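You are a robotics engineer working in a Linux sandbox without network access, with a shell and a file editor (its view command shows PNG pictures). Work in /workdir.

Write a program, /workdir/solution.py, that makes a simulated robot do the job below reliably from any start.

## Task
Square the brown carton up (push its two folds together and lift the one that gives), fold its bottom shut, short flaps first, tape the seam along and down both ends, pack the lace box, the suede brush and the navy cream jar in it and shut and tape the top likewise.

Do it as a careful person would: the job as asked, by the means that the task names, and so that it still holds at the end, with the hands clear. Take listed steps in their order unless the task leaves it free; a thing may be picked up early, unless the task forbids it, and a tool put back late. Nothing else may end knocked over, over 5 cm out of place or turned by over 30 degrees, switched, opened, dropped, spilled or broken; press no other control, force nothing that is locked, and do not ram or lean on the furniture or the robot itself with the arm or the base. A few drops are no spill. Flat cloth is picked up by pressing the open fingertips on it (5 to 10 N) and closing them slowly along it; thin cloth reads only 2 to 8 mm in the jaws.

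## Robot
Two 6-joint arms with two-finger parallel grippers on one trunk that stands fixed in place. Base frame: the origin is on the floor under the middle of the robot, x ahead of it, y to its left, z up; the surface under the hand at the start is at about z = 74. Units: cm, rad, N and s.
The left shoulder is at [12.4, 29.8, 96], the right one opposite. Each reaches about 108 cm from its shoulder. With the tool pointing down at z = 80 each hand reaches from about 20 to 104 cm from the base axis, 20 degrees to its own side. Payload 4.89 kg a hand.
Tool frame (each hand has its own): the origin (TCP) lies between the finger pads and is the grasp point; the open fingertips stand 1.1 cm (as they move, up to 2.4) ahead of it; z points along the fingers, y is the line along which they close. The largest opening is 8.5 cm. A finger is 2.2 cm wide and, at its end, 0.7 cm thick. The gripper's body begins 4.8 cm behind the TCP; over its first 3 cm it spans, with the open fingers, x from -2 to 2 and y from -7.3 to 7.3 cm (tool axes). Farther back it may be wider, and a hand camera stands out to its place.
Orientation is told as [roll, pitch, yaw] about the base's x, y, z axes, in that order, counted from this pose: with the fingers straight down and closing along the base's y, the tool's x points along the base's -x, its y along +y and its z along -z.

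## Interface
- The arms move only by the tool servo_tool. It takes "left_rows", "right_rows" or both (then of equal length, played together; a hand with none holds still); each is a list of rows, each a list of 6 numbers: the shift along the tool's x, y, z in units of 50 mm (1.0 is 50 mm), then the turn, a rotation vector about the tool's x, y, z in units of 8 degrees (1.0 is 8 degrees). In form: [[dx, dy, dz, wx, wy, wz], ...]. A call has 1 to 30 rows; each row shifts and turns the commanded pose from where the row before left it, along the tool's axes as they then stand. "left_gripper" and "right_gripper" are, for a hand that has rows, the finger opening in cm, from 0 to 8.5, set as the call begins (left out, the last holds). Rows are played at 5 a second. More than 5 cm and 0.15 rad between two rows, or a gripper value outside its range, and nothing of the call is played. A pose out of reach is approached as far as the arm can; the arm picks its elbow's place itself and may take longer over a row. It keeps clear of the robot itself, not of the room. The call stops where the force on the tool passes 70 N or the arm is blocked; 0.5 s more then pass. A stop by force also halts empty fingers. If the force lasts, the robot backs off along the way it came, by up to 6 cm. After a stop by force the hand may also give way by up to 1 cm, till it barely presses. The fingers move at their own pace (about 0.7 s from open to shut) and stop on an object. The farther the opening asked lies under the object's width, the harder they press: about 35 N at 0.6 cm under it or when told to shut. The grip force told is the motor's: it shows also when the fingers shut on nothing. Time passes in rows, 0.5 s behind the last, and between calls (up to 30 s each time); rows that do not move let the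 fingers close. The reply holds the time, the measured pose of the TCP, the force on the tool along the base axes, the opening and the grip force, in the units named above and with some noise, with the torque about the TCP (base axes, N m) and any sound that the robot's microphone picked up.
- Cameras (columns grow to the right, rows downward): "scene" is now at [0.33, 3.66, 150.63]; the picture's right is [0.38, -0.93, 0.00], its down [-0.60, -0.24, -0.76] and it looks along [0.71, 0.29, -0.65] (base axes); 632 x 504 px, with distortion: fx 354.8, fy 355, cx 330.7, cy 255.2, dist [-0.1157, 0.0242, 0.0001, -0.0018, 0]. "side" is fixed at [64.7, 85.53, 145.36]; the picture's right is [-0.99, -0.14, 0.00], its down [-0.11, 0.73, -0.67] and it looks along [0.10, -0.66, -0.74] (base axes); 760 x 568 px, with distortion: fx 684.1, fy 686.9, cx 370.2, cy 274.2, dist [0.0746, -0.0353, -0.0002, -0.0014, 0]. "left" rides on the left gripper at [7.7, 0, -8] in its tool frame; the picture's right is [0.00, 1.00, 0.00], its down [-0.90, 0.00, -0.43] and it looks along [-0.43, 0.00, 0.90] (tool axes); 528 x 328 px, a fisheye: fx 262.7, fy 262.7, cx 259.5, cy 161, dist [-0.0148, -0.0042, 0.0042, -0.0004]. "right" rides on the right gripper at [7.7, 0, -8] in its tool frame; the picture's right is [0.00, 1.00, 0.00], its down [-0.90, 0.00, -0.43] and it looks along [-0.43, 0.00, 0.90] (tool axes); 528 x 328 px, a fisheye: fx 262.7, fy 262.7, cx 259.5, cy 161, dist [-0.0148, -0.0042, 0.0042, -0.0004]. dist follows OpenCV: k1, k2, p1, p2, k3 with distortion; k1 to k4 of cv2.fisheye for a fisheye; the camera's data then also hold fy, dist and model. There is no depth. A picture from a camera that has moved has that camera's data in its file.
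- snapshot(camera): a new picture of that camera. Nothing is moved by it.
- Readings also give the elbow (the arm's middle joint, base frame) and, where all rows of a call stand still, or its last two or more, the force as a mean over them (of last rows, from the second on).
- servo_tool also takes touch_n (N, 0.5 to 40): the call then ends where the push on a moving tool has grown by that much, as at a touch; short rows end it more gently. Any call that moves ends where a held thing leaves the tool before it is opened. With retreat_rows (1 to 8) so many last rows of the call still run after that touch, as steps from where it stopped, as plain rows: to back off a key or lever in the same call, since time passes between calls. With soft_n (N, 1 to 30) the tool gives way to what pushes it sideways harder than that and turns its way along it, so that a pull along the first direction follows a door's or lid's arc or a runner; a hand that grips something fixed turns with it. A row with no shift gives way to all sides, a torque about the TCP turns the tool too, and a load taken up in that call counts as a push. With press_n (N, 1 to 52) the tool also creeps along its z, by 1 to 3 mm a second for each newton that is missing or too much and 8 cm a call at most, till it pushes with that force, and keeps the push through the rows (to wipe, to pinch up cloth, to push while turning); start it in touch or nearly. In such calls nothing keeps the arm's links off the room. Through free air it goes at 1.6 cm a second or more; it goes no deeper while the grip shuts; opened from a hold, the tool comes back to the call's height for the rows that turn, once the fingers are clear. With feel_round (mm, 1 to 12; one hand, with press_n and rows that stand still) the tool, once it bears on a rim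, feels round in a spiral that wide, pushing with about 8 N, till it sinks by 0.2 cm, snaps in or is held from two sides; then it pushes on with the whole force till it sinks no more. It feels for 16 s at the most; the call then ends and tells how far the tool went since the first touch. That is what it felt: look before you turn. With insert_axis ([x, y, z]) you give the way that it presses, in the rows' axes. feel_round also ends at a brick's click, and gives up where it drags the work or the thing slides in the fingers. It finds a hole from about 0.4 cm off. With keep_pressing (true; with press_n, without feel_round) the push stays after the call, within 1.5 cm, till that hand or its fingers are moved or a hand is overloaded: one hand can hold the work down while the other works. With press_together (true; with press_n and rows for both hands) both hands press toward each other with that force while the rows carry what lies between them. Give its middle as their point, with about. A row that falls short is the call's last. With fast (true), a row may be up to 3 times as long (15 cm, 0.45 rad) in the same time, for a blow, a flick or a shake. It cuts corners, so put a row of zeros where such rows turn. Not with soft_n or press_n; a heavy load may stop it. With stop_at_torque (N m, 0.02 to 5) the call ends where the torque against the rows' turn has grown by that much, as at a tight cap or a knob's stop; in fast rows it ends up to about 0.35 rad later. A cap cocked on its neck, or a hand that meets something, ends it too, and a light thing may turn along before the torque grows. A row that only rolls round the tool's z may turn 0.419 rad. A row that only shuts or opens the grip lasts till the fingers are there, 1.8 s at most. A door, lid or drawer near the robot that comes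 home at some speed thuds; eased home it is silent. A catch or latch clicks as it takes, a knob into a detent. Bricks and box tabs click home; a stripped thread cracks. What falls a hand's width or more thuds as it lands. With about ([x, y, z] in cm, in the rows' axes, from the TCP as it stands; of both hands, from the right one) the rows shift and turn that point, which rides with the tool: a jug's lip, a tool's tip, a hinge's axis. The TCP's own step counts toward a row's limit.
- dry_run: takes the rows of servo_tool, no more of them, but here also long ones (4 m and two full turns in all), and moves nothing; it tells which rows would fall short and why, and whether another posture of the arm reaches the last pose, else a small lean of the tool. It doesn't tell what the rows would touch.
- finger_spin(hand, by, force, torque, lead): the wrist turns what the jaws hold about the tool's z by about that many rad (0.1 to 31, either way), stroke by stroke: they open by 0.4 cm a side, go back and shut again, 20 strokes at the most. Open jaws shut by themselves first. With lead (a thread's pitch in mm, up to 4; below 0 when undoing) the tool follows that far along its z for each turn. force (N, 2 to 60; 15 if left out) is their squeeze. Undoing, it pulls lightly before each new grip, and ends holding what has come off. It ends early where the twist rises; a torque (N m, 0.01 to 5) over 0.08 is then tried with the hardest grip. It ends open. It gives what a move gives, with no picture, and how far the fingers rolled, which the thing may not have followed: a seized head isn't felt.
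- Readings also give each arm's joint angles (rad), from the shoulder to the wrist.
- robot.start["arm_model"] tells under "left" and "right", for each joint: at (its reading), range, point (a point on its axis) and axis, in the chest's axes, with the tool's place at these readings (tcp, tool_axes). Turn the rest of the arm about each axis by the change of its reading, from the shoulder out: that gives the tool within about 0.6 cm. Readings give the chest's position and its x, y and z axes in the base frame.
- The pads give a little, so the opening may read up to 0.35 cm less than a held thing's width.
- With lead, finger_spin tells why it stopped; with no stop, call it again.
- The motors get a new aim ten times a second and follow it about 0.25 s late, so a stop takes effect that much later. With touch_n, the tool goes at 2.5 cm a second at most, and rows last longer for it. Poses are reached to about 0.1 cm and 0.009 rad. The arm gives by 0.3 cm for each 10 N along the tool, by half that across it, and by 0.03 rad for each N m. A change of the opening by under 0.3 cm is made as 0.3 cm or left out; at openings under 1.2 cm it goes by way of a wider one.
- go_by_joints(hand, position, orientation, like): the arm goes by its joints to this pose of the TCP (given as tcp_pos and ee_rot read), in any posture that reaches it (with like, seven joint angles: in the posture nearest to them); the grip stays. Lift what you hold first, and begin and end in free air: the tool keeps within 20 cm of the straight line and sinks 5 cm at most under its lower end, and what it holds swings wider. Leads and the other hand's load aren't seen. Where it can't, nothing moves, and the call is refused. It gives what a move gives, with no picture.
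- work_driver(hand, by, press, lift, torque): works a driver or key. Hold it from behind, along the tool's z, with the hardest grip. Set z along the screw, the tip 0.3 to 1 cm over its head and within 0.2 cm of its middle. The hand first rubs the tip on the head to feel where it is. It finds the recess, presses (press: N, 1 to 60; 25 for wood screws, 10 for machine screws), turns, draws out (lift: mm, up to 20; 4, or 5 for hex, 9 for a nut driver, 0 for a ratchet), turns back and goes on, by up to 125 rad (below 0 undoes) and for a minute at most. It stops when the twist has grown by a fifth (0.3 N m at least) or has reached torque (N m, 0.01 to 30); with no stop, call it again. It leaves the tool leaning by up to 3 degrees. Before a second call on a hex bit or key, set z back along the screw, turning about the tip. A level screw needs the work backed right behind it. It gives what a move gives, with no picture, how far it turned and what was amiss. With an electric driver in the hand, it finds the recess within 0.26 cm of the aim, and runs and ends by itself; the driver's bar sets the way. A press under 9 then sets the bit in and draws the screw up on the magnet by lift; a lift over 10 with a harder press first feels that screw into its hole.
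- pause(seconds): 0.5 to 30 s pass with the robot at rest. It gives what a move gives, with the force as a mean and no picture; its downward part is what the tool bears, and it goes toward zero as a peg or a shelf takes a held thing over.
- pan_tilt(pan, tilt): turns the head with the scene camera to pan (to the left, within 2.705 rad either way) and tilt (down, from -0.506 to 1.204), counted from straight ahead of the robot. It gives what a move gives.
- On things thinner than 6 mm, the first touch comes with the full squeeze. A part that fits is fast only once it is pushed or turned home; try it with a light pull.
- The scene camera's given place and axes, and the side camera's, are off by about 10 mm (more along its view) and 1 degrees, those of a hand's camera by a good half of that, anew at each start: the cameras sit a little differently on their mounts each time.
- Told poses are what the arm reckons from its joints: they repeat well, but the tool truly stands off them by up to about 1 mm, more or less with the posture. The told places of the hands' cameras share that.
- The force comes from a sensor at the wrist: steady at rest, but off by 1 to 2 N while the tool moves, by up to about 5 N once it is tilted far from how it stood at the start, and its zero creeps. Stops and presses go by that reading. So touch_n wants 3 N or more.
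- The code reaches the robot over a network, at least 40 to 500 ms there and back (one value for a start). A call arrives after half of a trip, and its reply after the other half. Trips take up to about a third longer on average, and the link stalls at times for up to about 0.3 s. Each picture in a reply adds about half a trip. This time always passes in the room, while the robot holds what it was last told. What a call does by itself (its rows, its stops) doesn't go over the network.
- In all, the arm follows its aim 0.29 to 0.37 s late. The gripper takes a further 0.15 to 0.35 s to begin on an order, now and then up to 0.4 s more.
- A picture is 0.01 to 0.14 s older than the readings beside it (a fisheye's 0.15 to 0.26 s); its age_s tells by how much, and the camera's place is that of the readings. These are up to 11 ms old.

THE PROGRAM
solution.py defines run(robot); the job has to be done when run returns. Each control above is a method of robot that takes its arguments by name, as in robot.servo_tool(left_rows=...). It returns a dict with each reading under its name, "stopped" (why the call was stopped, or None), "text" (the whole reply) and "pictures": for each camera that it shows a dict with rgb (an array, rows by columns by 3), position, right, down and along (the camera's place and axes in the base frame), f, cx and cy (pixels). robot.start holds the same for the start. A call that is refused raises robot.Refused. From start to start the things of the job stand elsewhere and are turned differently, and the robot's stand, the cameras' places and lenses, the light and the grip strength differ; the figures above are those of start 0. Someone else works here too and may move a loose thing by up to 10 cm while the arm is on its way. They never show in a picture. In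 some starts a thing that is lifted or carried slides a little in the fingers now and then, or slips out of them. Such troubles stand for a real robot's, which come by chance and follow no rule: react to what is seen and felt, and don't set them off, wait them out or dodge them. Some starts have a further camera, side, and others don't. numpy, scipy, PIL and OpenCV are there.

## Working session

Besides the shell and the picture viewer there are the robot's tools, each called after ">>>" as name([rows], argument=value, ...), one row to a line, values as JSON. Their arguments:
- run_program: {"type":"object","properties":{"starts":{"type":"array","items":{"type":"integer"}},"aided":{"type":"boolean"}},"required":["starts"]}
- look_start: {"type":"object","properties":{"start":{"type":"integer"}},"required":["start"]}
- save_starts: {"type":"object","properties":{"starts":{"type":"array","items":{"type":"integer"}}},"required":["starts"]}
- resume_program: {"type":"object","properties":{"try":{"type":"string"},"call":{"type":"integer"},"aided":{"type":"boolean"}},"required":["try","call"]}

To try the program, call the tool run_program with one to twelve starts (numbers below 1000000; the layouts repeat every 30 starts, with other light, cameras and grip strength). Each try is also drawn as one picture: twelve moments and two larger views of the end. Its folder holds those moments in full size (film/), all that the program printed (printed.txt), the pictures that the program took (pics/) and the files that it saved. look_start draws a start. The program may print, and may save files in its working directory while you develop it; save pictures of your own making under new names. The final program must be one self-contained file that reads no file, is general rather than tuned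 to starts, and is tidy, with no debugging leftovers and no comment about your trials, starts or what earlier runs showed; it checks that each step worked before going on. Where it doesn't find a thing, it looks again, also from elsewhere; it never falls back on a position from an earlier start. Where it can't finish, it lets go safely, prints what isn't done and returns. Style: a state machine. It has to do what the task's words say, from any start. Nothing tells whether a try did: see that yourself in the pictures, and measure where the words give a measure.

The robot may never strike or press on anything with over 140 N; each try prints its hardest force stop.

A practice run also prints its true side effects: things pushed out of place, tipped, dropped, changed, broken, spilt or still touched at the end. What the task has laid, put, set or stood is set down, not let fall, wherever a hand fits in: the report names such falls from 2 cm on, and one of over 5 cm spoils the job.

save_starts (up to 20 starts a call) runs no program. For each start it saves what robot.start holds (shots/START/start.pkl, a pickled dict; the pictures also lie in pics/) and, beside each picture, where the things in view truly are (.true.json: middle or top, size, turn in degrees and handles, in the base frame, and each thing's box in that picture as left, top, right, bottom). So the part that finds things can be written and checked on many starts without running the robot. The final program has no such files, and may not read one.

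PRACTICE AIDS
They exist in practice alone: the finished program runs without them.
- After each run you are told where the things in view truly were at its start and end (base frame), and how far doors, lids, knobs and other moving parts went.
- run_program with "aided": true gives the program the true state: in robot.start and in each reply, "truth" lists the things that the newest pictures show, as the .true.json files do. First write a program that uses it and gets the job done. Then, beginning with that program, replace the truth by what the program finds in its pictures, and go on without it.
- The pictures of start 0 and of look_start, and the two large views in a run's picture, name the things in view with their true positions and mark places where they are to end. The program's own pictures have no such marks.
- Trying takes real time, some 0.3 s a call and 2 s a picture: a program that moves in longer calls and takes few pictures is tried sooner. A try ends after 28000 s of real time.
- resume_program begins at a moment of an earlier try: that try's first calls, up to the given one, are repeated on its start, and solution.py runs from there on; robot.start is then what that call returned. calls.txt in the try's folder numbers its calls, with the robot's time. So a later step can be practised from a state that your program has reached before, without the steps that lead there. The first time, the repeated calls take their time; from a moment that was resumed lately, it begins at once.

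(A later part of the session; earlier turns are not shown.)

```bash
cd /workdir && sed -n 700,1091p src/e_job.py
```

```text
    def despite_slide(self, pose):
        shift, turn = self.gun_slide
        return pose[0] - pose[1] @ turn.T @ shift, pose[1] @ turn.T

    def take_gun(self):
        if self.gun_away:
            return 'return_gun'
        self.hold_flaps()
        self.sight_carton(self.end + ' shut')
        self.grasp_gun(self.find(GUN))
        return 'tape'

    def with_gun(self, along, height, lean, aside=0.0):
        """The pose that has the roller's axis at a place over the seam; the gun leans toward the far end."""
        carton = self.carton
        turn = rot(EZ, carton.yaw)
        nose, flank = turn @ vec(0, -sin(lean), -cos(lean)), -turn @ EX
        axes = np.column_stack([nose, np.cross(flank, nose), flank])
        roller = carton.at(aside, along, carton.height + height)
        return self.despite_slide((roller - axes @ (GUN_ROLLER - GUN_GRIP), axes @ GUN_TOOL))

    def tape(self):
        """Rolls one strip up the right end, along the seam and down the left end, and cuts it."""
        rig, carton = self.rig, self.carton
        seam = rot(EZ, carton.yaw) @ EY
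        zeros = {}

        def way(*stops):
            return [self.with_gun(*stop) for stop in stops]

        def roll(direction, stops, reach):
            """Presses the roller on and rolls it through the stops."""
            depth, leans = 0.0, sorted(zeros)
            for along, height, lean in stops:
                pose = self.with_gun(along, height, lean)
                rig.move(left=shifted(pose, *(depth * direction)), step=1.2, turn=3, rest=3)
                zero = [np.interp(lean, leans, [zeros[key][axis] for key in leans]) for axis in range(3)]
                rig.press('left', direction, 7, reach, np.array(zero))
                depth = (rig.aim['left'][0] - pose[0]) @ direction

        rig.travel('left', self.with_gun(12, 8, 55, 7))
        self.watch_gun(8)
        for along, lean in ((12, 55), (0, 25), (-12, 5)):
            rig.move(left=self.with_gun(along, 7, lean, 7), step=3, rest=4)
            zeros[lean] = rig.force('left')
        rig.move(left=way((-16, 5, -8, 5), (-17.5, 2, -18), (-15.5, -5.5, -20)), step=2.5, rest=4)
        zeros[-20] = rig.force('left')
        rig.sync('left')
        self.watch_gun()
        rig.heard.clear()
        roll(seam, [(-14.2, height, -20) for height in (-5.5, -3, -0.2)], 3.5)
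        rig.move(left=way((-12.9, 1.2, -18), (-12.3, 2.1, -12), (-11.3, 2.1, 0)), step=1, turn=3)
        roll(-EZ, [(-11, 1.5, 5), (-9, 1.5, 12)], 3)
        if not any('rip' in sound for sound in rig.heard):
            raise Trouble('no tape comes off the roll')
        axes = rig.aim['right'][1]
        aside = [fingertip(carton.at(-5.5, 0, carton.height + up), axes) for up in (1, 0)]
        rig.move(right=[shifted(rig.aim['right'], -1, -0.5, 1.8), *aside], step=2, rest=3)
        self.hold_flaps()
        roll(-EZ, [(along, 1.0, np.interp(along, [-11, -4, 11.3], [5, 25, 55])) for along in (-9, -4, 1, 6, 11.3)], 3)
        rig.move(left=way((12.2, 1.1, 55), (13.3, 0.9, 55), (14, 0.1, 55)), step=1)
        roll(-seam, [(14, -0.8, 55), (14, -3, 55), (14, -5.5, 55)], 3.5)
        depth = rig.aim['left'][0] - self.with_gun(14, -5.5, 55)[0]
        for lean in (47, 43, 40, 37):
            if not any('snap' in sound for sound in rig.heard):
                rig.move(left=shifted(self.with_gun(14, -5.5, lean), *depth), turn=2, rest=3)
        self.taped = True
        rig.move(left=way((16, -5.5, 42), (19, -2, 38)), step=1.5)
        return 'return_gun'

    def return_gun(self):
        """Lays the gun back and sees that it lies as it did; one that has fallen is brought back step by step."""
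        if self.rig.held['left']:
            self.put_back('left')
        if GUN in self.fallen:
            self.park('left')
            self.release_flaps()
        gun, home = self.find(GUN), self.gun_home
        lie, near = self.lies[GUN], math.dist(gun[:2], home[:2]) < 2.5 and abs(wrap(gun.yaw - home.yaw)) < 12
        if lie is not OVERTURNED and lie is not ON_EDGE and near:
            self.gun_away = False
            self.fallen.discard(GUN)
            return 'inspect' if self.taped else 'take_gun' if self.holding_flaps else 'long_flaps'
        if GUN not in self.fallen:
            self.fallen.add(GUN)
            return 'return_gun'
        for name in ITEMS if self.end == 'bottom' else ():  # the gun may have struck them
            self.recognise(name, [self.latest], self.things[name]._replace(length=24, width=24))
        means = [self.topple_gun] if lie is ON_EDGE else [self.slide_gun, self.carry_gun] * (not near) + [self.swing_gun]
        if not (any(move() for move in means) or self.pull(GUN)):
            raise Trouble('there is no way to bring the tape gun back')
        return 'return_gun'

    def gun_side(self):
        return -1 if self.lies[GUN] is OVERTURNED else 1

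    def gun_gaps(self, gun):
        return np.array([part.gap(other) for part in gun_blocks(gun) for other in self.around(GUN)])

    def onto_table(self, gun):
        """How far the gun's roll lies behind the table's front edge, which is cut back at its left end."""
        x, y, _ = gun.at(3)
        return x - self.edge - max(0.5 * (y - self.mat - 55), 0)

    def clear_way(self, hand, way, opening=4.2):
        unbroken = np.abs(np.diff(joints(hand, way, None)[:, 5])).max() < 2
        return unbroken and self.rig.clearances(hand, [way], opening, self.around(GUN) + [TABLETOP], 0.5)[0] > 0.2

    def take_handle(self, hand, pose):
        """Grips the handle of the fallen gun, which may rest on something."""
        rig = self.rig
        self.park(OTHER[hand])
        rig.travel(hand, shifted(pose, 0, 0, 8), 4.2)
        if rig.move(**{hand: pose}, step=0.5, touch_n=10):
            rig.move(**{hand: shifted(rig.aim[hand], 0, 0, 0.5)})
        rig.grip(hand, 0)
        if abs(rig.opening(hand) - 2.2) > 0.5:
            rig.grip(hand, 4.2)
            raise Trouble('the tape gun is not in the fingers')
        self.note_hold(GUN, hand, pose, 5, 10)

    def lay_gun(self, hand, way, spot):
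        """Takes the held gun along a way at whose end it lies at the spot, and lets go."""
        rig = self.rig
        rig.move(**{hand: way[:-1]}, step=2, turn=5)
        rig.move(**{hand: shifted(way[-1], 0, 0, -0.3)}, step=0.5, touch_n=8)
        rig.held[hand], self.things[GUN] = None, spot
        rig.grip(hand, 5)
        rig.move(**{hand: shifted(way[-1], 0, 0, 8)}, step=2)

    def slide_gun(self):
        """Slides the gun by its handle to its place, or half of the way. Tells whether there is a way."""
        gun, home, side = self.things[GUN], self.gun_home, self.gun_side()
        change = vec(home.x - gun.x, home.y - gun.y, wrap(home.yaw - gun.yaw))
        for count, late in itertools.product((20, 10), (1, 2.5, 0.5)):
            trail = [Block(*gun[:3] + change * (k, k, k ** late), *gun[3:]) for k in np.linspace(0, 1, 20)]
            gaps = np.array([self.gun_gaps(step) for step in trail])
            free = (gaps[:count] > np.minimum(gaps[[0, -1]].min(0) - 0.1, 1.5)).all()
            for tilt, spin in itertools.product((15, 0, 30, -15), (0, 180)) if free else ():
                way = [on_handle(step, side, spin, tilt) for step in trail[:count]]
                if self.clear_way('left', [shifted(way[0], 0, 0, 8), *way, shifted(way[-1], 0, 0, 8)]):
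                    self.take_handle('left', way[0])
                    raised = (self.rig.aim['left'][0] - way[0][0])[2] + 0.3
                    self.lay_gun('left', [shifted(pose, 0, 0, raised) for pose in way] + way[-1:], trail[count - 1])
                    return True
        return False

    def can_carry(self, gun, side, spin):
        return self.clear_way('left', [shifted(on_handle(gun, side, spin), 0, 0, up) for up in (0, 5, 10)])

    def carry_gun(self):
        """Carries the gun to its place as it lies. Tells whether there is a way."""
        gun, home, side = self.things[GUN], self.gun_home, self.gun_side()
        for spin in (0, 180):
            if self.can_carry(gun, side, spin) and self.can_carry(home, side, spin):
                self.take_handle('left', on_handle(gun, side, spin))
                self.rig.move(left=shifted(self.rig.aim['left'], 0, 0, 10), step=1.5)
                self.put('left', on_handle(home, side, spin), 5, 10, math.inf)
                self.things[GUN] = home
                return True
        return False

    def landings(self):
        """Free places that the gun can be carried from, first those near by and well on the table."""
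        gun = self.things[GUN]
        spots = [gun._replace(x=self.edge + x, y=y, yaw=yaw)
                 for yaw in (0, 25, -25) for x in range(4, 29, 6) for y in range(-12, 67, 3)]
        spots = [spot for spot in spots
                 if self.onto_table(spot) > 4 and self.gun_gaps(spot).min() > 0.5 and self.can_carry(spot, 1, 0)]
        return sorted([self.gun_home] + spots, key=lambda spot: (
            math.dist(spot[:2], gun[:2]) + abs(spot.yaw) / 5 - 5 * min(self.onto_table(spot), 22)
            - 15 * (spot is self.gun_home)))

    def swing_gun(self):
        """Lifts the gun till it hangs by the end of its handle, and lays it down right side up if it can."""
        gun, side, spots = self.things[GUN], self.gun_side(), self.landings()
        for tilt, hand, spin, back in itertools.product((15, 0, 30, -15, -30), SIDE, (0, 180), (0, 8, 16)):
            grip, turn_over = on_handle(gun, side, spin, tilt, -12.5), side < 0 <= tilt
            inward = unit((SHOULDER * (1, SIDE[hand], 1) - grip[0]) * (1, 1, 0))
            up = [grip, shifted(grip, 0, 0, 8), shifted(grip, *(back * inward + 30 * EZ))]
            for spot in spots if self.clear_way(hand, up) else ():
                down = [on_handle(spot, 1 if turn_over else side, spin + 180 * turn_over, 45, -12.5, angle)
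                        for angle in range(80, -1, -10)]
                places, axes, _ = links(hand, np.linspace(*joints(hand, [up[-1], shifted(down[0], 0, 0, 3)], None), 30))
                across, hanging = list(zip(places, axes)), places - 20 * EZ
                swings_free = min(block.distance(hanging).min() for block in self.around(GUN)) > 4
                if swings_free and self.clear_way(hand, across + down):
                    self.take_handle(hand, grip)
                    self.lay_gun(hand, up[1:] + across + down, spot)
                    return True
        return False

    def topple_gun(self):
        """Tips the gun over by its roll where it stands on its edge. Tells whether there is a way."""
        rig, gun = self.rig, self.things[GUN]
        for tilt, hand, side, spin in itertools.product((0, 20, -20, 40, -40), SIDE, (1, -1), (0, 180)):
            turns = [rot(EX, -side * angle) for angle in range(0, 51, 10)]
            tips = [(gun.at(*vec(3.5, 2.7 * side, 0) + turn @ vec(0, -2.7 * side, 8.3)),
                     rot(EZ, gun.yaw) @ turn @ rot(EY, tilt) @ rot(EZ, spin) @ DOWN) for turn in turns]
            above, away = backed(tips[0], 7), backed(tips[-1], 7)
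            landing = Block(*gun.at(0, 8 * side)[:2], gun.yaw, *GUN_LIE.size)
            room = self.onto_table(landing) > 6 and all(part.gap(self.carton) > 0 for part in gun_blocks(landing))
            if room and self.clear_way(hand, [above, *tips, away], 8.5):
                self.park(OTHER[hand])
                rig.travel(hand, above, 8.5)
                if rig.move(**{hand: tips[0]}, step=0.5, touch_n=10):
                    raise Trouble('the fingers meet something beside the roll of tape')
                rig.grip(hand, 5.6)
                rig.move(**{hand: tips[1:]}, step=1)
                self.things[GUN] = landing
                rig.move(**{hand: away}, step=1, grip={hand: 8.5})
                return True
        return False

    def inspect(self):
        """Checks that the flaps stay shut and that the strip lies along the seam and down both ends."""
        self.release_flaps()
        carton = self.sight_carton(self.end + ' shut')
        views = [self.view]
        for hand, side in SIDE.items():
            views.append(self.look(hand, carton.at(0, 9 * side, carton.height), 27, 90 * side + carton.yaw, 42))
            self.park(hand)
        top = carton.height
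        parts = [('seam', views, [carton.at(x, y, top) for x in (-0.9, 0.9) for y in np.arange(-11.5, 11.6, 0.5)])]
        parts += [(hand + ' end', [view], [carton.at(0, 12.3 * side, top - down) for down in np.arange(0.5, 3.6, 0.25)])
                  for (hand, side), view in zip(SIDE.items(), views[1:])]
        for part, sights, points in parts:
            orange = [np.prod(view.sample(view.likeness('orange'), np.array(points)), axis=0) for view in sights]
            if np.mean(np.max(orange, axis=0) > 0.35) < 0.85:
                raise Trouble(f'there is no tape on the {part}', 'long_flaps')
        self.done |= {f'fold the {self.end} shut', f'tape the {self.end}'}
        return 'lay_over' if self.end == 'bottom' else 'finish'

    # ------------------------------------------------------------ packing

    def slot(self, name):
        x, y, _ = self.carton.at(*ITEMS[name].slot)
        return self.things[name]._replace(x=x, y=y, yaw=self.carton.yaw)

    def crowds(self, name, other):
        """Whether an item takes up the slot of another or the room that the fingers need there."""
        if name == other:
            return False
        block, slot = self.things[name], self.slot(other)
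        return block.gap(slot) < -1.5 or not self.grasps(slot, ['left'], [ITEMS[other].tilt], [block], -0.3)

    def in_the_way(self, name):
        """Whether an item in the carton hinders a short flap or an item that is still to be packed."""
        block, carton = self.things[name], self.carton
        if block.length < 5:
            block = block._replace(yaw=carton.yaw)
        across = np.abs((block.corners() - carton[:2]) @ rot(EZ, carton.yaw)[:2, 1]).max()
        swing = math.sqrt(FLAP ** 2 - (self.rim() - 1.2 - block.height) ** 2)
        return across + swing > 11.8 or any(self.crowds(name, other) for other in ITEMS if other not in self.packed)

    def set_in(self, name, grasp):
        self.packed.discard(name)
        self.pick(name, grasp)
        slot, item = self.slot(name), ITEMS[name]
        pose = on_item(slot, item.spin, item.tilt, self.base(slot))
        self.put('left', pose, self.rig.held['left'].width + 1.1, self.headroom(slot))
        self.things[name] = slot
        self.packed.add(name)
        self.rig.grip('left', 8.5)

    def rearrange(self, name, grasps):
        """Moves an item that has fallen into the carton toward its slot, or else leaves it there."""
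        self.visits[name] += 1
        hopeful = self.visits[name] <= MOST_REPACKS
        if hopeful and grasps:
            self.set_in(name, grasps[0])
        elif not (hopeful and self.in_the_way(name) and (self.relocate(name) or self.pull(name))):
            print(f'pack: the {name} stays as it lies in the carton')
            self.packed.add(name)
            self.settled.add(name)

    def set_carton_aside(self):
        """Sets the open carton as far to the right as there is room. Tells whether it has moved."""
        carton, blocks = self.carton, self.obstacles('carton', *self.contents())
        for y, x in itertools.product(self.station[1] - np.arange(26, 5, -2), (self.station[0], self.edge + 4)):
            trail = [carton._replace(x=a, y=b) for a, b in np.linspace(carton[:2], (x, y), 3)]
            way = [at_ends(step.at(z=self.rim() / 2), 0, 90, gap) for step in trail for gap in (0, 5)]
            free = all(step.gap(block) > min(1, carton.gap(block) - 0.1) for step in trail for block in blocks)
            if free and y < carton.y - 4 and all(
                    self.rig.clearances(hand, [[poses[hand] for poses in way]], 6, blocks, 0)[0] > 0 for hand in SIDE):
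                self.move_carton('top open', x, y)
                return True
        return False

    def bring_near(self, name):
        """Does something toward being able to take an item that lies beyond the reach of the packing hand."""
        if self.relocate(name) or self.pull(name) or self.set_carton_aside():
            return
        if name in self.postponed:
            raise Trouble(f'there is no way to take the {name}')
        self.postponed.add(name)

    def pack(self):
        """Sees how the things in the carton lie, and sets the next item down in its slot."""
        self.park('right')
        carton = self.sight_carton('top open')
        for name in self.contents():
            if not (self.recognise(name, [self.view], carton) or name in self.packed):
                self.find(name)
        waiting = [name for name in ITEMS
                   if name not in self.settled and (name not in self.packed or self.in_the_way(name))]
        if not waiting:
            return 'short_flaps'
        name = min(waiting, key=lambda name: (name in self.postponed, any(self.crowds(other, name) for other in ITEMS)))
        block = self.find(name)
        grasps = self.packing_grasps(name, block)
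        if not self.ready_to_pack() and (self.inside(block) or self.well_placed(name, block)):
            self.move_carton('top open', *self.station)
        elif self.inside(block):
            self.rearrange(name, grasps)
        elif self.ready_to_pack() and grasps:
            self.set_in(name, grasps[0])
        else:
            self.bring_near(name)
        return 'pack'

    def finish(self):
        """Lets go of everything and takes both hands away."""
        self.release_flaps()
        for hand in SIDE:
            if self.rig.held[hand]:
                self.put_back(hand)
            self.park(hand)

    # ------------------------------------------------------------ when something goes wrong

    def draw_back(self, hand):
        """Lifts a hand off the things on the table."""
        rig = self.rig
        rig.sync(hand)
        things = self.obstacles()[len(self.furniture):]
        for _ in range(8 if things else 0):
            steps = [shifted(rig.aim[hand], -back, 0, up) for back, up in ((0, 3), (2, 2), (3, 0))]
            steps = [step for step in steps if reachable(hand, [step], 0)]
            if not steps or rig.clearance(hand, joints(hand, [rig.aim[hand]], None), rig.balls(hand), things)[0] > 1.5:
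                break
            rig.move(**{hand: steps[0]}, step=1.5)

    def recover(self):
        """Takes the hands clear, but for one that holds the flaps, and puts back what they still hold."""
        rig = self.rig
        for hand in filter(rig.lost, SIDE):
            name, rig.held[hand] = rig.held[hand].name, None
            x, y, _ = rig.pose(hand)[0] + (12 * (name == GUN), 0, 0)
            self.things[name] = self.things[name]._replace(x=x, y=y)
            self.fallen |= {GUN, *ITEMS} if name == GUN else {name}
        for hand in ['left'] if self.holding_flaps else SIDE:
            self.draw_back(hand)
        for hand in SIDE:
            if rig.held[hand]:
                self.put_back(hand)
        if not self.holding_flaps:
            try:
                self.park('right')
            except Trouble:
                self.park('left')
                self.park('right')


STEPS = ['square the carton up', 'fold the bottom shut', 'tape the bottom', *('pack the ' + name for name in ITEMS),
         'fold the top shut', 'tape the top']
AFTER_TROUBLE = {'align': 'review', 'gather': 'review', 'tape': 'take_gun'}
MOST_TROUBLES, MOST_VISITS, MOST_REPACKS = 8, 24, 5


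def work(job, state):
    """Runs the states, with a recovery after each trouble, till the job is done or has to be given up."""
    troubles, troubled = Counter(), False
    while state:
        job.visits[state] += 1
        try:
            if troubled:
                job.recover()
            troubled, state = False, getattr(job, state)()
        except (Trouble, ValueError) as trouble:  # a ValueError comes from a fit that has nothing to go by
            print(f'{state}: {trouble}')
            troubles[state] += 1
            troubled, state = True, getattr(trouble, 'then', None) or AFTER_TROUBLE.get(state, state)
        if state and (troubles[state] >= MOST_TROUBLES or job.visits[state] >= MOST_VISITS):
            state = None if state == 'finish' else 'finish'
    done = job.done | {'pack the ' + name for name in job.packed}
    missing = [step for step in STEPS if step not in done]
    print('Not done: ' + ', '.join(missing) if missing else 'All done.')


def run(robot):
    work(Job(robot), 'survey')
```

```bash
cd /workdir && cat src/b_robot.py && sed -n 1,173p src/d_things.py
```

```text
# ---------------------------------------------------------------- robot

# A thing in the fingers: the opening on it, balls that fill it (in the tool's axes) and where it belongs.
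Hold = namedtuple('Hold', 'name width balls pose opening headroom')


class Rig:
    """The robot's controls in terms of poses, and travel that keeps clear of known things."""

    def __init__(self, robot, obstacles):
        self.robot = robot
        self.obstacles = obstacles
        self.reply = robot.start
        self.aim = {hand: self.pose(hand) for hand in SIDE}
        self.held = dict.fromkeys(SIDE)
        self.heard = set()

    def pose(self, hand):
        turn = Rotation.from_euler('xyz', self.reply[hand + '_ee_rot']).as_matrix()
        return np.array(self.reply[hand + '_tcp_pos'], float), turn @ DOWN

    def force(self, hand):
        return np.array(self.reply[hand + '_contact_force'], float)

    def opening(self, hand):
        return self.reply[hand + '_opening']

    def lost(self, hand):
        hold, stop = self.held[hand], self.reply['stopped'] or ''
        return bool(hold) and (self.opening(hand) < hold.width - 0.5 or f'({hand} hand): the held thing left' in stop)

    def sync(self, *hands):
        """Counts further moves from where the hands are."""
        for hand in hands:
            self.aim[hand] = self.pose(hand)

    def play(self, paths, grip=None, **options):
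        """Runs the hands through lists of poses. Tells whether a touch that was asked for ended it."""
        count = max(map(len, paths.values()))
        for first in range(0, count, 30):
            call = {hand + '_gripper': float(opening) for hand, opening in (grip or {}).items()}
            for hand, path in paths.items():
                rows = call[hand + '_rows'] = []
                for index in range(first, min(count, first + 30)):
                    (p, axes), goal = self.aim[hand], path[min(index, len(path) - 1)]
                    turn = Rotation.from_matrix(axes.T @ goal[1]).as_rotvec(degrees=True)
                    rows.append(np.r_[axes.T @ (goal[0] - p) / 5, turn / 8].tolist())
                    self.aim[hand] = goal
            try:
                self.reply = self.robot.servo_tool(**call, **options)
            except self.robot.Refused as refusal:
                self.sync(*paths)
                raise Trouble(f'a move was refused: {refusal}')
            text, stop = self.reply['text'], self.reply['stopped']
            self.heard.update(line for line in text.split('\n') if 'heard' in line)
            for hand in filter(self.lost, paths):
                raise Trouble(f'the {self.held[hand].name} has slipped out of the fingers')
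            if stop or 'as far as the arm can' in text:
                self.sync(*paths)
                if stop and 'held thing left' in stop:  # only card that the open fingers were pressing on
                    row = first + int(re.search(r'\d+', stop)[0])
                    remaining = {hand: path[row:] or path[-1:] for hand, path in paths.items()}
                    return self.move(**remaining, grip=grip, **options)
                if stop and 'touch_n' in options:
                    return True
                raise Trouble(f'a move ended early: {stop or "out of reach"}')
        return False

    def move(self, left=None, right=None, step=4.0, turn=7.5, rest=0, grip=None, **options):
        """Takes each hand along straight lines through one pose or a list of them, both in step."""
        goals = {hand: [self.aim[hand]] + (goal if isinstance(goal, list) else [goal])
                 for hand, goal in (('left', left), ('right', right)) if goal is not None}
        paths = {hand: [] for hand in goals}
        for leg in range(1, max(map(len, goals.values()))):
            legs = {}
            for hand, way in goals.items():
                (p0, r0), (p1, r1) = (way[min(index, len(way) - 1)] for index in (leg - 1, leg))
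                legs[hand] = p0, r0, p1 - p0, Rotation.from_matrix(r1 @ r0.T).as_rotvec()
            rows = max(1, *(math.ceil(max(np.linalg.norm(shift) / step, np.linalg.norm(np.degrees(spin)) / turn))
                            for _, _, shift, spin in legs.values()))
            for hand, (p0, r0, shift, spin) in legs.items():
                paths[hand] += [(p0 + shift * part, cv2.Rodrigues(spin * part)[0] @ r0)
                                for part in np.arange(1, rows + 1) / rows]
        return self.play({hand: path + path[-1:] * rest for hand, path in paths.items()}, grip, **options)

    def grip(self, hand, opening):
        self.play({hand: [self.aim[hand]]}, {hand: opening})

    def feel(self, hand):
        """The force on a hand at rest."""
        self.play({hand: [self.aim[hand]] * 3})
        return self.force(hand)

    def press(self, hand, direction, force, reach, zero):
        """Moves a hand along a direction till it pushes with about that force, or with all that its grip bears."""
        hold, gone, step = self.held[hand], 0.0, 0.0
        give = 0.04 + 0.1 * bool(hold) * (1 - (direction @ self.aim[hand][1][:, 2]) ** 2)
        while gone < reach:
            missing = force - (zero - self.force(hand)) @ direction
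            prised = hold and self.opening(hand) > hold.width + 0.15
            if abs(missing) < 0.2 * force or (prised and 0 < missing < 0.55 * force):
                return
            if missing * step < 0:
                give *= 0.6
            step = float(np.clip(missing * give, -0.8, 0.8))
            self.move(**{hand: shifted(self.aim[hand], *(step * direction))}, rest=3)
            gone += abs(step)
        raise Trouble(f'the {hand} hand does not find the surface that it should press on')

    def balls(self, hand, opening=None):
        balls = hand_balls(self.opening(hand) if opening is None else opening)
        return np.vstack([balls, self.held[hand].balls]) if self.held[hand] else balls

    def clearance(self, hand, q, balls, blocks=None):
        """For each row of joint angles, how far the arm stays off the blocks (or else off everything known)."""
        centres, radii = arm_balls(hand, q, balls)
        gaps = [block.distance(centres) for block in (self.obstacles() if blocks is None else blocks)]
        if blocks is None:
            other = OTHER[hand]
            theirs, sizes = arm_balls(other, joints(other, [self.aim[other]], None), self.balls(other))
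            apart = np.linalg.norm(centres[:, :, None] - theirs[0], axis=-1) - sizes
            gaps += [centres[..., 2] - TABLE, apart.min(-1) - 1]
        return (np.min(gaps, axis=0) - radii).min(-1)

    def clearances(self, hand, ways, opening, blocks, spare):
        """For equally long lists of poses, how far the empty arm stays off the blocks; -inf out of reach."""
        q = joints(hand, [pose for way in ways for pose in way], spare).reshape(len(ways), -1, 6)
        gaps, reached = np.full(len(ways), -np.inf), ~np.isnan(q).any((1, 2))
        if reached.any():
            along = self.clearance(hand, q[reached].reshape(-1, 6), hand_balls(opening), blocks)
            gaps[reached] = along.reshape(reached.sum(), -1).min(1)
        return gaps

    def route(self, hand, goal, balls):
        """Rows of joint angles along a short, clear way to the goal."""
        start, end = joints(hand, [self.aim[hand]], None)[0], joints(hand, [goal], 0)[0]
        if np.isnan(end).any():
            raise Trouble(f'the {hand} hand cannot reach {goal[0].round()}')
        ends = self.clearance(hand, np.array([start, end]), balls)
        weight = vec(70, 70, 50, 25, 25, 25)

        def lengths(way):
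            return np.r_[0, np.cumsum(np.linalg.norm(np.diff(way, axis=0) * weight, axis=1) + 1e-6)]

        def above(pose, q):
            lifts = (0, 9), (0, 14), (0, 18), (3, 18), (10, 21), (6, 24)
            lifted = joints(hand, [shifted(pose, -back, 0, up) for back, up in lifts])
            raised = [q + (0, -lift, fold, 0, 0, 0) for lift, fold in ((0.08, 0), (0.18, 0), (0.3, 0.1), (0.45, 0.45))]
            return raised + list(lifted[~np.isnan(lifted).any(1)])

        firsts, lasts = above(self.aim[hand], start), above(goal, end)
        detours = np.random.default_rng(0).normal((0, -0.3, 0.3, 0, 0, 0), (0.35, 0.2, 0.3, 0.2, 0.2, 0.5), (60, 6))
        ways = [[start, end]] + [[start, first, last, end] for first in firsts for last in lasts]
        ways += [[start, firsts[0], start + (end - start) * part + detour, lasts[0], end]
                 for detour in detours for part in (0.1, 0.5)]
        if self.held[hand]:  # a load may have to rise far, out from behind something
            ways += [[start, first, firsts[-1], last, end] for first in firsts for last in lasts]
        best, best_margin = None, -math.inf
        for way in sorted(map(np.array, ways), key=lambda way: lengths(way)[-1]):
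            if way[:, 2].min() < min(0.3, start[2], end[2]) or way[:, 2].max() > 2.7 or np.abs(way[:, 5]).max() > 3.06:
                continue
            marks = lengths(way)
            gone = np.linspace(0, marks[-1], int(marks[-1] / 1.5) + 2)
            q = np.column_stack([np.interp(gone, marks, column) for column in way.T])
            wanted = np.minimum(3.0, np.minimum(ends[0] + 0.15 * gone, ends[1] + 0.15 * gone[::-1]) - 0.3)
            gaps = self.clearance(hand, q, balls)
            margin = (gaps - wanted).min()
            if self.held[hand]:  # a load is not swung back over the table's edge
                x = links(hand, q)[0][:, 0]
                margin = min(margin, (x.min() - min(x[0], x[-1]) + 2) / 20)
            if margin > best_margin and (margin > -1 or gaps.min() > 0.5):
                best, best_margin = q, margin
            if margin >= 0:
                break
        if best is None:
            raise Trouble(f'the {hand} hand finds no clear way to {goal[0].round()}')
        return best

    def travel(self, hand, goal, opening=None):
        """Takes a hand through free air to the goal."""
        self.sync(hand)
        widest = max(self.opening(hand), opening or 0)
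        tcp, axes, _ = links(hand, self.route(hand, goal, self.balls(hand, widest)))
        step = 3.0 if self.held[hand] else 4.5
        turns = Rotation.from_matrix(axes[1:] @ axes[:-1].transpose(0, 2, 1)).magnitude()
        effort = np.r_[0, np.cumsum(np.maximum(np.linalg.norm(np.diff(tcp, axis=0), axis=1) / step, turns / 0.14))]
        keep = [0]
        for index in range(1, len(effort) - 1):
            if effort[index + 1] - effort[keep[-1]] > 1:
                keep.append(index)
        path = [(tcp[index], axes[index]) for index in keep[1:]] + [goal]
        self.move(**{hand: path}, step=4.8, turn=8.3, rest=1, grip=None if opening is None else {hand: opening})
        self.sync(hand)

    def picture(self, hand):
        return View(self.robot.snapshot(camera=hand)['pictures'][hand], hand, self.pose(hand), self.opening(hand))


CAMERA_AT = vec(7.7, 0, -8)
CAMERA_AXES = rot(EY, -25.5) @ rot(EZ, 90)


def viewpoint(target, distance, slant, bearing, spin):
    """The pose from which the hand's camera sees the target clear of the fingers.

    The camera stands off by `slant` from the vertical toward `bearing`; at spin 0 it is on the robot's side.
    """
    lean = rot(rot(EZ, bearing) @ EY, slant)
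    axes = lean @ rot(EZ, spin) @ DOWN @ rot(EY, 17)
    return target + distance * lean @ EZ - axes @ CAMERA_AT, axes


# ---------------------------------------------------------------- the things of the job

# The carton's extent in x, y and z in each stance, and the x and z of the middle of its walls.
STANCES = {'flat': (27.2, 40.9, 1.4, 0.0, 0.7),
           'squared': (27.2, 24.6, 17.6, 0.0, 8.8),
           'bottom open': (17.6, 24.6, 27.2, 0.0, 13.6),
           'bottom half shut': (17.6, 24.6, 27.2, 0.0, 13.6),
           'bottom shut': (17.6, 24.6, 18.9, 0.0, 13.6),
           'on its side': (18.9, 24.6, 17.6, 4.15, 8.8),
           'top open': (17.6, 24.6, 18.9, 0.0, 5.3),
           'top half shut': (17.6, 24.6, 18.9, 0.0, 5.3),
           'top shut': (17.6, 24.6, 10.6, 0.0, 5.3)}
HALF_WALL, FLAP = 5.1, 8.5


def carton_shape(stance):
    length, width, height = STANCES[stance][:3]
    outline = oblong('brown', length, width, 0.0, height)
    if stance == 'flat':
        y = outline.points[:, 1]
        low, high = np.interp(y, [-20.5, -3.5], [0.6, 0]), np.interp(y, [3.5, 20.5], [1.4, 0.8])
        return [outline._replace(low=low, high=high)]
    if 'half shut' in stance:  # only the long flaps stand up
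        return [outline._replace(high=height - FLAP * np.abs(outline.normals[:, 1]), tolerance=0.8)]
    return [outline._replace(tolerance=0.5 if 'shut' in stance else 1.0)]


def walls(carton):
    return [Block(*carton.at(x, y)[:2], carton.yaw, length, width, carton.height) for side in (1, -1)
            for x, y, length, width in ((8.7 * side, 0, 0.4, 24.6), (0, 12.2 * side, 17.6, 0.4))]


def lying_jar(contrast):
    outline = oblong(contrast, 4.8, 4.2, 0.0, 4.8)
    curved = np.abs(outline.normals[:, 0]) > 0
    return outline._replace(low=np.where(curved, 2.4, 0.5), high=np.where(curved, 2.4, 4.3))


# `lies` are the ways in which an item may lie and be seen; the first is the usual one on the table.
# `slot` is its place in the carton: clear of the short flaps' swing, with room for the hand over it.
# There the hand is turned by `spin` and tilted by `tilt` about the line along which it closes.
Item = namedtuple('Item', 'lies slot spin tilt')
Lie = namedtuple('Lie', 'size shape yaws least_support', defaults=[range(0, 180, 12), 0.55])
BOX = [Lie((8.5, width, height), [oblong('green', 8.5, width, 0.0, height)], least_support=least)
       for width, height, least in ((4.2, 2.6, 0.55), (2.6, 4.2, 0.7))]
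BRUSH = [Lie((10.0, 3.6, 4.0), [oblong(tint, 10.1, 3.7, low, 3.8)], least_support=least)
         for tint, low, least in (('brown', 1.5, 0.55), ('browner', 0.5, 0.65), ('lighter', 2.0, 0.52))]
JAR = [Lie((4.8, 4.8, 4.2), [disc('navy', 2.05, 4.2, 4.2)], [0]),
       *(Lie((4.8, 4.5, 4.8), [lying_jar(contrast)], least_support=0.72) for contrast in ('bluer', 'purpler')),
       *(Lie((4.8, 4.8, 4.2), [disc(contrast, 2.4, 0.3, 4.2)], [0], 0.72) for contrast in ('bluer', 'purpler'))]
ITEMS = {'lace box': Item(BOX, (2.3, 3.65), 0, 0), 'suede brush': Item(BRUSH, (2.3, -2.6), 0, 0),
         'navy cream jar': Item(JAR, (-5.15, 1.6), 162, -22)}


def earlier_items(name):
    return list(ITEMS)[:list(ITEMS).index(name)]


def fallen_gun(size, *shape):
    return Lie(size, [part._replace(tolerance=0.6, in_sight=0.9) for part in shape], range(0, 360, 8), 0.64)


# The tape gun as it lies, in its own axes: x from handle to nose, z up from the table.
GUN = 'tape gun'
GUN_SHAPE = [oblong('red', 12.4, 2.2, 1.3, 4.5, (-9.15, -1.8)), disc('red', 3.6, 5.3, 5.3, (3.8, 1.0))]
GUN_LIE = Lie((30.7, 12.5, 5.8), GUN_SHAPE, range(-60, 61, 6))
# After a fall it may rest on other things, and lie right side up, lie overturned or stand on its edge.
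UPRIGHT = fallen_gun(GUN_LIE.size, *GUN_SHAPE, disc('orange', 5.25, 0.5, 5.3, (3.8, 1.0), range(0, 360, 24)))
OVERTURNED = fallen_gun(GUN_LIE.size, oblong('red', 10.3, 2.2, 1.3, 4.5, (-10.2, 1.8)),
                        disc('orange', 5.25, 0.5, 5.3, (3.8, -1.0), range(-160, -19, 10)))
ON_EDGE = fallen_gun((30.0, 5.8, 11.0), oblong('red', 11.5, 3.2, 3.0, 5.0, (-8.7, 0)),
                     oblong('orange', 10.5, 4.8, 4.0, 8.0, (3.5, 0)))
GUN_GRIP, GUN_ROLLER, GUN_NOSE = vec(-8.5, -1.8, 2.9), vec(14.15, -5.05, 2.9), 15.3
GUN_TOOL = rot(EY, -45) @ DOWN @ rot(EZ, 180)
GUN_BALLS = np.array([(x, -1.8, 2.9, 2.0) for x in (-13.5, -10, -6.5, -3)]
                     + [(14, -4.5, 2.9, 2.8), (11, -2.5, 2.9, 2.8)]
                     + [(3.8 + 3 * cos(a), 1 + 3 * sin(a), 2.9, 2.8) for a in range(0, 360, 60)])
GUN_MARKS = np.array([(x, y, 4.4) for x in np.arange(-4.8, -1.8, 0.06) for y in np.arange(-2.2, -1.35, 0.1)]
                     + [(3.8 + r * cos(a), 1 + r * sin(a), 5.3)
                        for r in np.arange(2.4, 4.7, 0.15) for a in range(60, 301, 4)])


def in_hand(points):
    """Points of the gun in the axes of the tool that holds it."""
    return (points[:, :3] - GUN_GRIP) @ GUN_TOOL


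def gun_blocks(gun):
    return [Block(*gun.at(-9.35, -1.8)[:2], gun.yaw, 12.0, 2.2, 4.6),
            Block(*gun.at(6, 0)[:2], gun.yaw, 18.7, 12.5, 5.8)]


CLOTH = 2  # the cloth's place among the surroundings


def surroundings(edge, mat):
    """Blocks to keep out of, laid out from the table's front edge and the mat's left edge."""
    card, shoe_stand = region(edge + 43, 160, -90, mat + 56, 32), region(edge + 39, 160, -90, mat - 3, 22)
    cloth, kit = region(edge + 12, edge + 35, -90, mat - 4.5, 4.5), region(edge, 160, -90, mat - 36, 14)
    wall, door_handle = region(-50, 160, mat + 95, 150, 150), region(edge - 12, edge + 3, mat + 89, 150, 33)
    return [card, shoe_stand, cloth, kit, wall, door_handle]


def work_place(edge, mat):
    """Where the carton stands to be worked on: at the table's edge, in reach of both arms and off the wall."""
    x = edge + 10.5
    return vec(x, min(mat + 34, 32, math.sqrt(97.5 ** 2 - (x - SHOULDER[0]) ** 2) - SHOULDER[1]))


# ---------------------------------------------------------------- poses of the hands

def fingertip(point, axes):
    """Shut fingers whose lowest edge is at the point."""
    return point - axes @ vec(-1.1 * np.clip(8 * axes[2, 0], -1, 1), 0, ahead(0)), axes


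def two_fingers(hand, point, tilt, opening=6, turn=np.eye(3)):
    """Open fingers side by side, camera outward, that touch an end of the carton at the point."""
    axes = turn @ rot(EX, -SIDE[hand] * tilt) @ rot(EZ, -SIDE[hand] * 90) @ DOWN
    return point - axes @ vec(-1.1, 0, ahead(opening)), axes


def at_ends(middle, yaw, angle, gap, offset=(-0.5, 1.0)):
    """Both hands at a gap from the carton's ends, off their middle by the offset, tipped with it by the angle."""
    turn = rot(EZ, yaw) @ rot(EY, angle)
    points = {hand: middle + turn @ vec(offset[0], side * (12.3 + gap), offset[1]) for hand, side in SIDE.items()}
    return {hand: two_fingers(hand, point, 32, 6, turn @ rot(EY, -70)) for hand, point in points.items()}


def one_jaw(point, roll):
    """The right hand, wide open and rolled, with the tip of its lower finger at the point."""
    axes = rot(EX, roll) @ DOWN
    return point - axes @ vec(0, -4.25, ahead(8.5)), axes


def on_corner(hinge, angle, roll, pitch, squeeze=0.4):
    """The right hand, wide open, with a finger on each of the two walls that meet at the rising fold."""
    wall, normal = vec(0, -cos(angle), sin(angle)), vec(0, -sin(angle), -cos(angle))
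    axes = rot(EX, roll) @ rot(EY, -pitch) @ DOWN
    lower, upper = (axes @ vec(1.1, y, ahead(8.5)) for y in (-4.25, 4.25))
    fold = hinge + 17 * wall
    levels = normal @ (fold - lower) + 0.35, fold[2] + 0.35 - upper[2], fold[0] - lower[0]
    return np.linalg.solve([normal, EZ, EX], levels) - squeeze * wall, axes


def on_flap(hinge, inward, angle, radius, axes):
    """Shut fingers on the outer face of a flap that is folded in by the angle."""
    along, normal = EZ * cos(angle) + inward * sin(angle), EZ * sin(angle) - inward * cos(angle)
    off = 0.2 + 1.1 * abs(normal @ axes[:, 0]) + 0.7 * abs(normal @ axes[:, 1])
    return hinge + radius * along + off * normal - ahead(0) * axes[:, 2], axes


def pointing(azimuth, dip):
    """Tool axes that point toward the azimuth and down by the dip, with the camera on top."""
    return rot(EZ, azimuth) @ rot(EY, dip - 90) @ rot(EZ, 180) @ DOWN


def on_item(block, spin, tilt, base):
    """The pose that holds an item which lies on something as thick as the base."""
    axes = rot(EZ, block.yaw + spin) @ rot(EY, tilt) @ DOWN
    low = ahead(block.width) * cos(tilt) + 1.1 * abs(sin(tilt))
    return block.at(z=base + np.clip(1.3, block.height - 3.5, block.height - 2.1) + low), axes


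def on_handle(gun, side, spin, tilt=45, along=-8.5, angle=0):
    """The pose that holds the gun's handle, raised by the angle about the nose; side is -1 if it is overturned.

    The gun pivots between the fingers till its handle bears on the palm: at the usual tilt and place, at once.
    """
    grip = rot(EY, angle) @ vec(along - GUN_NOSE, 0, 2.9) + (GUN_NOSE, -1.8 * side, 0)
    return gun.at(*grip), rot(EZ, gun.yaw) @ rot(EY, -tilt) @ rot(EZ, spin) @ DOWN
```

```bash
cd /workdir && ls runs | tail -30; cat tmp/mg.py; cat tmp/x_drop2.py
```

```text
064_start159
064_start164
064_start167
064_start172
064_start174
066_start147
066_start180
066_start181
066_start182
066_start183
066_start184
066_start185
066_start186
066_start187
066_start188
066_start189
066_start190
067_start184
068_start0
068_start10
068_start13
068_start20
068_start22
068_start27
068_start28
068_start3
068_start4
068_start6
068_start8
068_start9
import sys; sys.argv=['x']; __name__='m'
exec(open('/workdir/mock.py').read())
ES=pickle.load(open('/workdir/tmp/edges.pkl','rb'))
import itertools
C=((24,-16,72,0),(24,-16,72,1),(24.4,34.4,281,0),(37,51,268,1),(35,58,196,1),(17,-9,93,2),(27,30,-90,2),(20,60,-90,1),(10,-5,200,0),(16,-18,158,1),(24,-7,105,0),(18,-8,128,1),(10,1,77,1),(30,66,150,0),(24.9,45.3,10,2),(24,55,38,2),(31,54,33,0),(25,56,5,1),(22,52,-30,0),(20,62,60,0))
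LIES=[UPRIGHT,OVERTURNED,ON_EDGE]
for k in map(int,os.environ['K'].split(',')):
  E,mat=ES[k]
  for x,y,yaw,side in [C[int(i,36)] for i in os.environ.get("CS","0123456789abcdefghij")]:
    m,job=make(k,E,mat); job.set_carton('bottom shut',*job.station); job.carton=job.carton._replace(height=float(os.environ.get('H',24.7)))
    for n,p in zip(ITEMS,((25,10,90),(34,5,0),(7,-2,0))): job.things[n]=job.things[n]._replace(x=E+p[0],y=p[1],yaw=p[2])
    job.gun_home=job.things[GUN]; job.things[GUN]=Block(E+x,y,yaw,*LIES[side].size); job.lies[GUN]=LIES[side]
    job.fallen.add(GUN); seq=[]; t=time.time()
    for nm,lie in (('swing_gun',0),('topple_gun',1),('carry_gun',None),('slide_gun',None),('pull',None)):
        def wr(*a,f=getattr(job,nm),nm=nm,lie=lie):
            r=f(*a)
            if r:
                seq.append(nm[:5])
                if lie is not None: job.lies[GUN]=LIES[lie]; job.things[GUN]=Block(*job.things[GUN][:3],*GUN_LIE.size)
            return r
        setattr(job,nm,wr)
    def th(h,p,f=job.take_handle):
        seq.append(h[0]); f(h,p)
        if sys._getframe(1).f_code.co_name in('swing_gun','slide_gun'): job.rig.held[h]=job.rig.held[h]._replace(balls=np.zeros((1,4)))
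    job.take_handle=th
    try:
        for _ in range(9):
            if job.return_gun()!='return_gun': seq.append('OK'); break
            g=job.things[GUN]; seq.append('(%.0f,%.0f,%.0f)'%(g.x-E,g.y,g.yaw))
    except Trouble as e: seq.append('TROUBLE '+str(e))
    W={}
    for key,v in m.warn.items():
        if not key[0].startswith(("tape gun","table","furn2")): W[key[0]]=min(v,W.get(key[0],9))
    print(k,E,(x,y,yaw,side),' '.join(seq),'%.0fs'%(time.time()-t),W or '')

# ---- practice: lets the gun fall at chosen rows of its way
_work = work
def work(job, state):
    spy = job.rig.robot; plain = Spy.__getattr__(spy, 'servo_tool')
    seed = int(abs(spy.start['left_tcp_pos'][0] * 100 + spy.start['right_tcp_pos'][1] * 1000)) + SEED
    rng = np.random.default_rng(seed); st = dict(left=DROPS, rows=None, at=0)
    def servo(**kw):
        hold = job.rig.held['left']
        if not (hold and hold.pose is None and st['left']):
            st['rows'] = None; return plain(**kw)
        if st['rows'] is None: st['rows'], st['at'] = 0, (ROWS[DROPS - st['left']] if ROWS else int(rng.choice(SPAN)))
        n = len(kw.get('left_rows', []))
        if st['rows'] + n < st['at']:
            st['rows'] += n; return plain(**kw)
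        k = max(1, st['at'] - st['rows']); st['left'] -= 1
        plain(left_rows=kw['left_rows'][:k]); plain(left_rows=[[0] * 6] * 8, left_gripper=7.0)
        rep = dict(plain(left_rows=[[0] * 6] * 8, left_gripper=0.0))
        r = spy.snapshot(camera='scene'); tr = r.get('truth') or []
        if isinstance(tr, dict): tr = tr.get('things', tr)
        cv2.imwrite('drop_%d.png' % spy.n, np.asarray(r['pictures']['scene']['rgb'])[..., ::-1])
        print('DROP', spy.n, 'row', st['at'], _f(rep['left_tcp_pos']), 'o', rep['left_opening'], [(t['centre'], t['yaw'], t.get('tilt')) for t in tr if 'gun' in t['name']])
        rep['stopped'] = 'stopped in row 1 (left hand): the held thing left the tool'
        return rep
    spy.servo_tool = servo
    def found(name, f=job.find):
        b = f(name)
        if name == GUN and GUN in job.fallen: print('   gun', _f(b[:3]), job.gun_side())
        return b
    job.find = found
    for s in ('return_gun', 'take_gun', 'long_flaps'):
        def fresh(f=getattr(job, s), s=s):
            if s == 'long_flaps': job.visits['return_gun'] = 0
            return f()
        setattr(job, s, fresh)
    _work(job, state)
```

```bash
cd /workdir && for r in 068_start28 068_start10 066_start184; do echo == $r; grep -v '^\[' runs/$r/log.txt | tail -20; done; ls runs/068_start28; grep -n "held thing" runs/068_start28/trace.txt | head
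```

```text
== 068_start28
DROP 119 row 43 (74.6,59.2,117.1) o 0.0 []
tape: the tape gun has slipped out of the fingers
   gun (93.5,57.5,145.3) 1
   gun (83.3,57.3,145.4) 1
   gun (83.4,57.9,81.2) 1
return_gun: the tape gun has slipped out of the fingers
   gun (80.8,64.3,2.4) 1
   gun (80.1,54.7,333.0) 1
   gun (83.5,58.4,10.5) 1
== 068_start10
DROP 131 row 22 (79.4,56.5,103.5) o 0.0 [([92.4, 64.6, 76.7], -57.0, 175)]
tape: the tape gun has slipped out of the fingers
   gun (92.8,64.0,303.7) -1
   gun (90.0,61.3,4.3) -1
   gun (92.2,61.2,3.4) 1
== 066_start184
tape: the tape gun has turned in the fingers
return_gun: the tape gun has slipped out of the fingers
return_gun: the tape gun has slipped out of the fingers
return_gun: the tape gun is not found
return_gun: the tape gun is not found
return_gun: the tape gun is not found
return_gun: the tape gun is not found
return_gun: the tape gun is not found
return_gun: the tape gun is not found
Not done: fold the top shut, tape the top
calls.txt
drop_119.png
film
film.png
job_0.pkl
job_103.pkl
job_114.pkl
job_119.pkl
job_136.pkl
job_147.pkl
job_156.pkl
job_173.pkl
job_18.pkl
job_185.pkl
job_188.pkl
job_203.pkl
job_215.pkl
job_260.pkl
job_269.pkl
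job_278.pkl
job_35.pkl
job_37.pkl
job_50.pkl
job_66.pkl
job_68.pkl
job_78.pkl
job_86.pkl
log.txt
pics
printed.txt
shots.pkl
solution.py
trace.txt
177:156 t447 swing_gun:1705>lay_gun:1641>servo:2004 30 L(78.5,55.5,92.9) F(0.3,0.5,0.7) o0.0 STOP stopped in row 30 (left hand): the held thing left the tool; the comma stopped in row 30 (left hand): the held thing left the tool; the commanded pose is now the measured one
```

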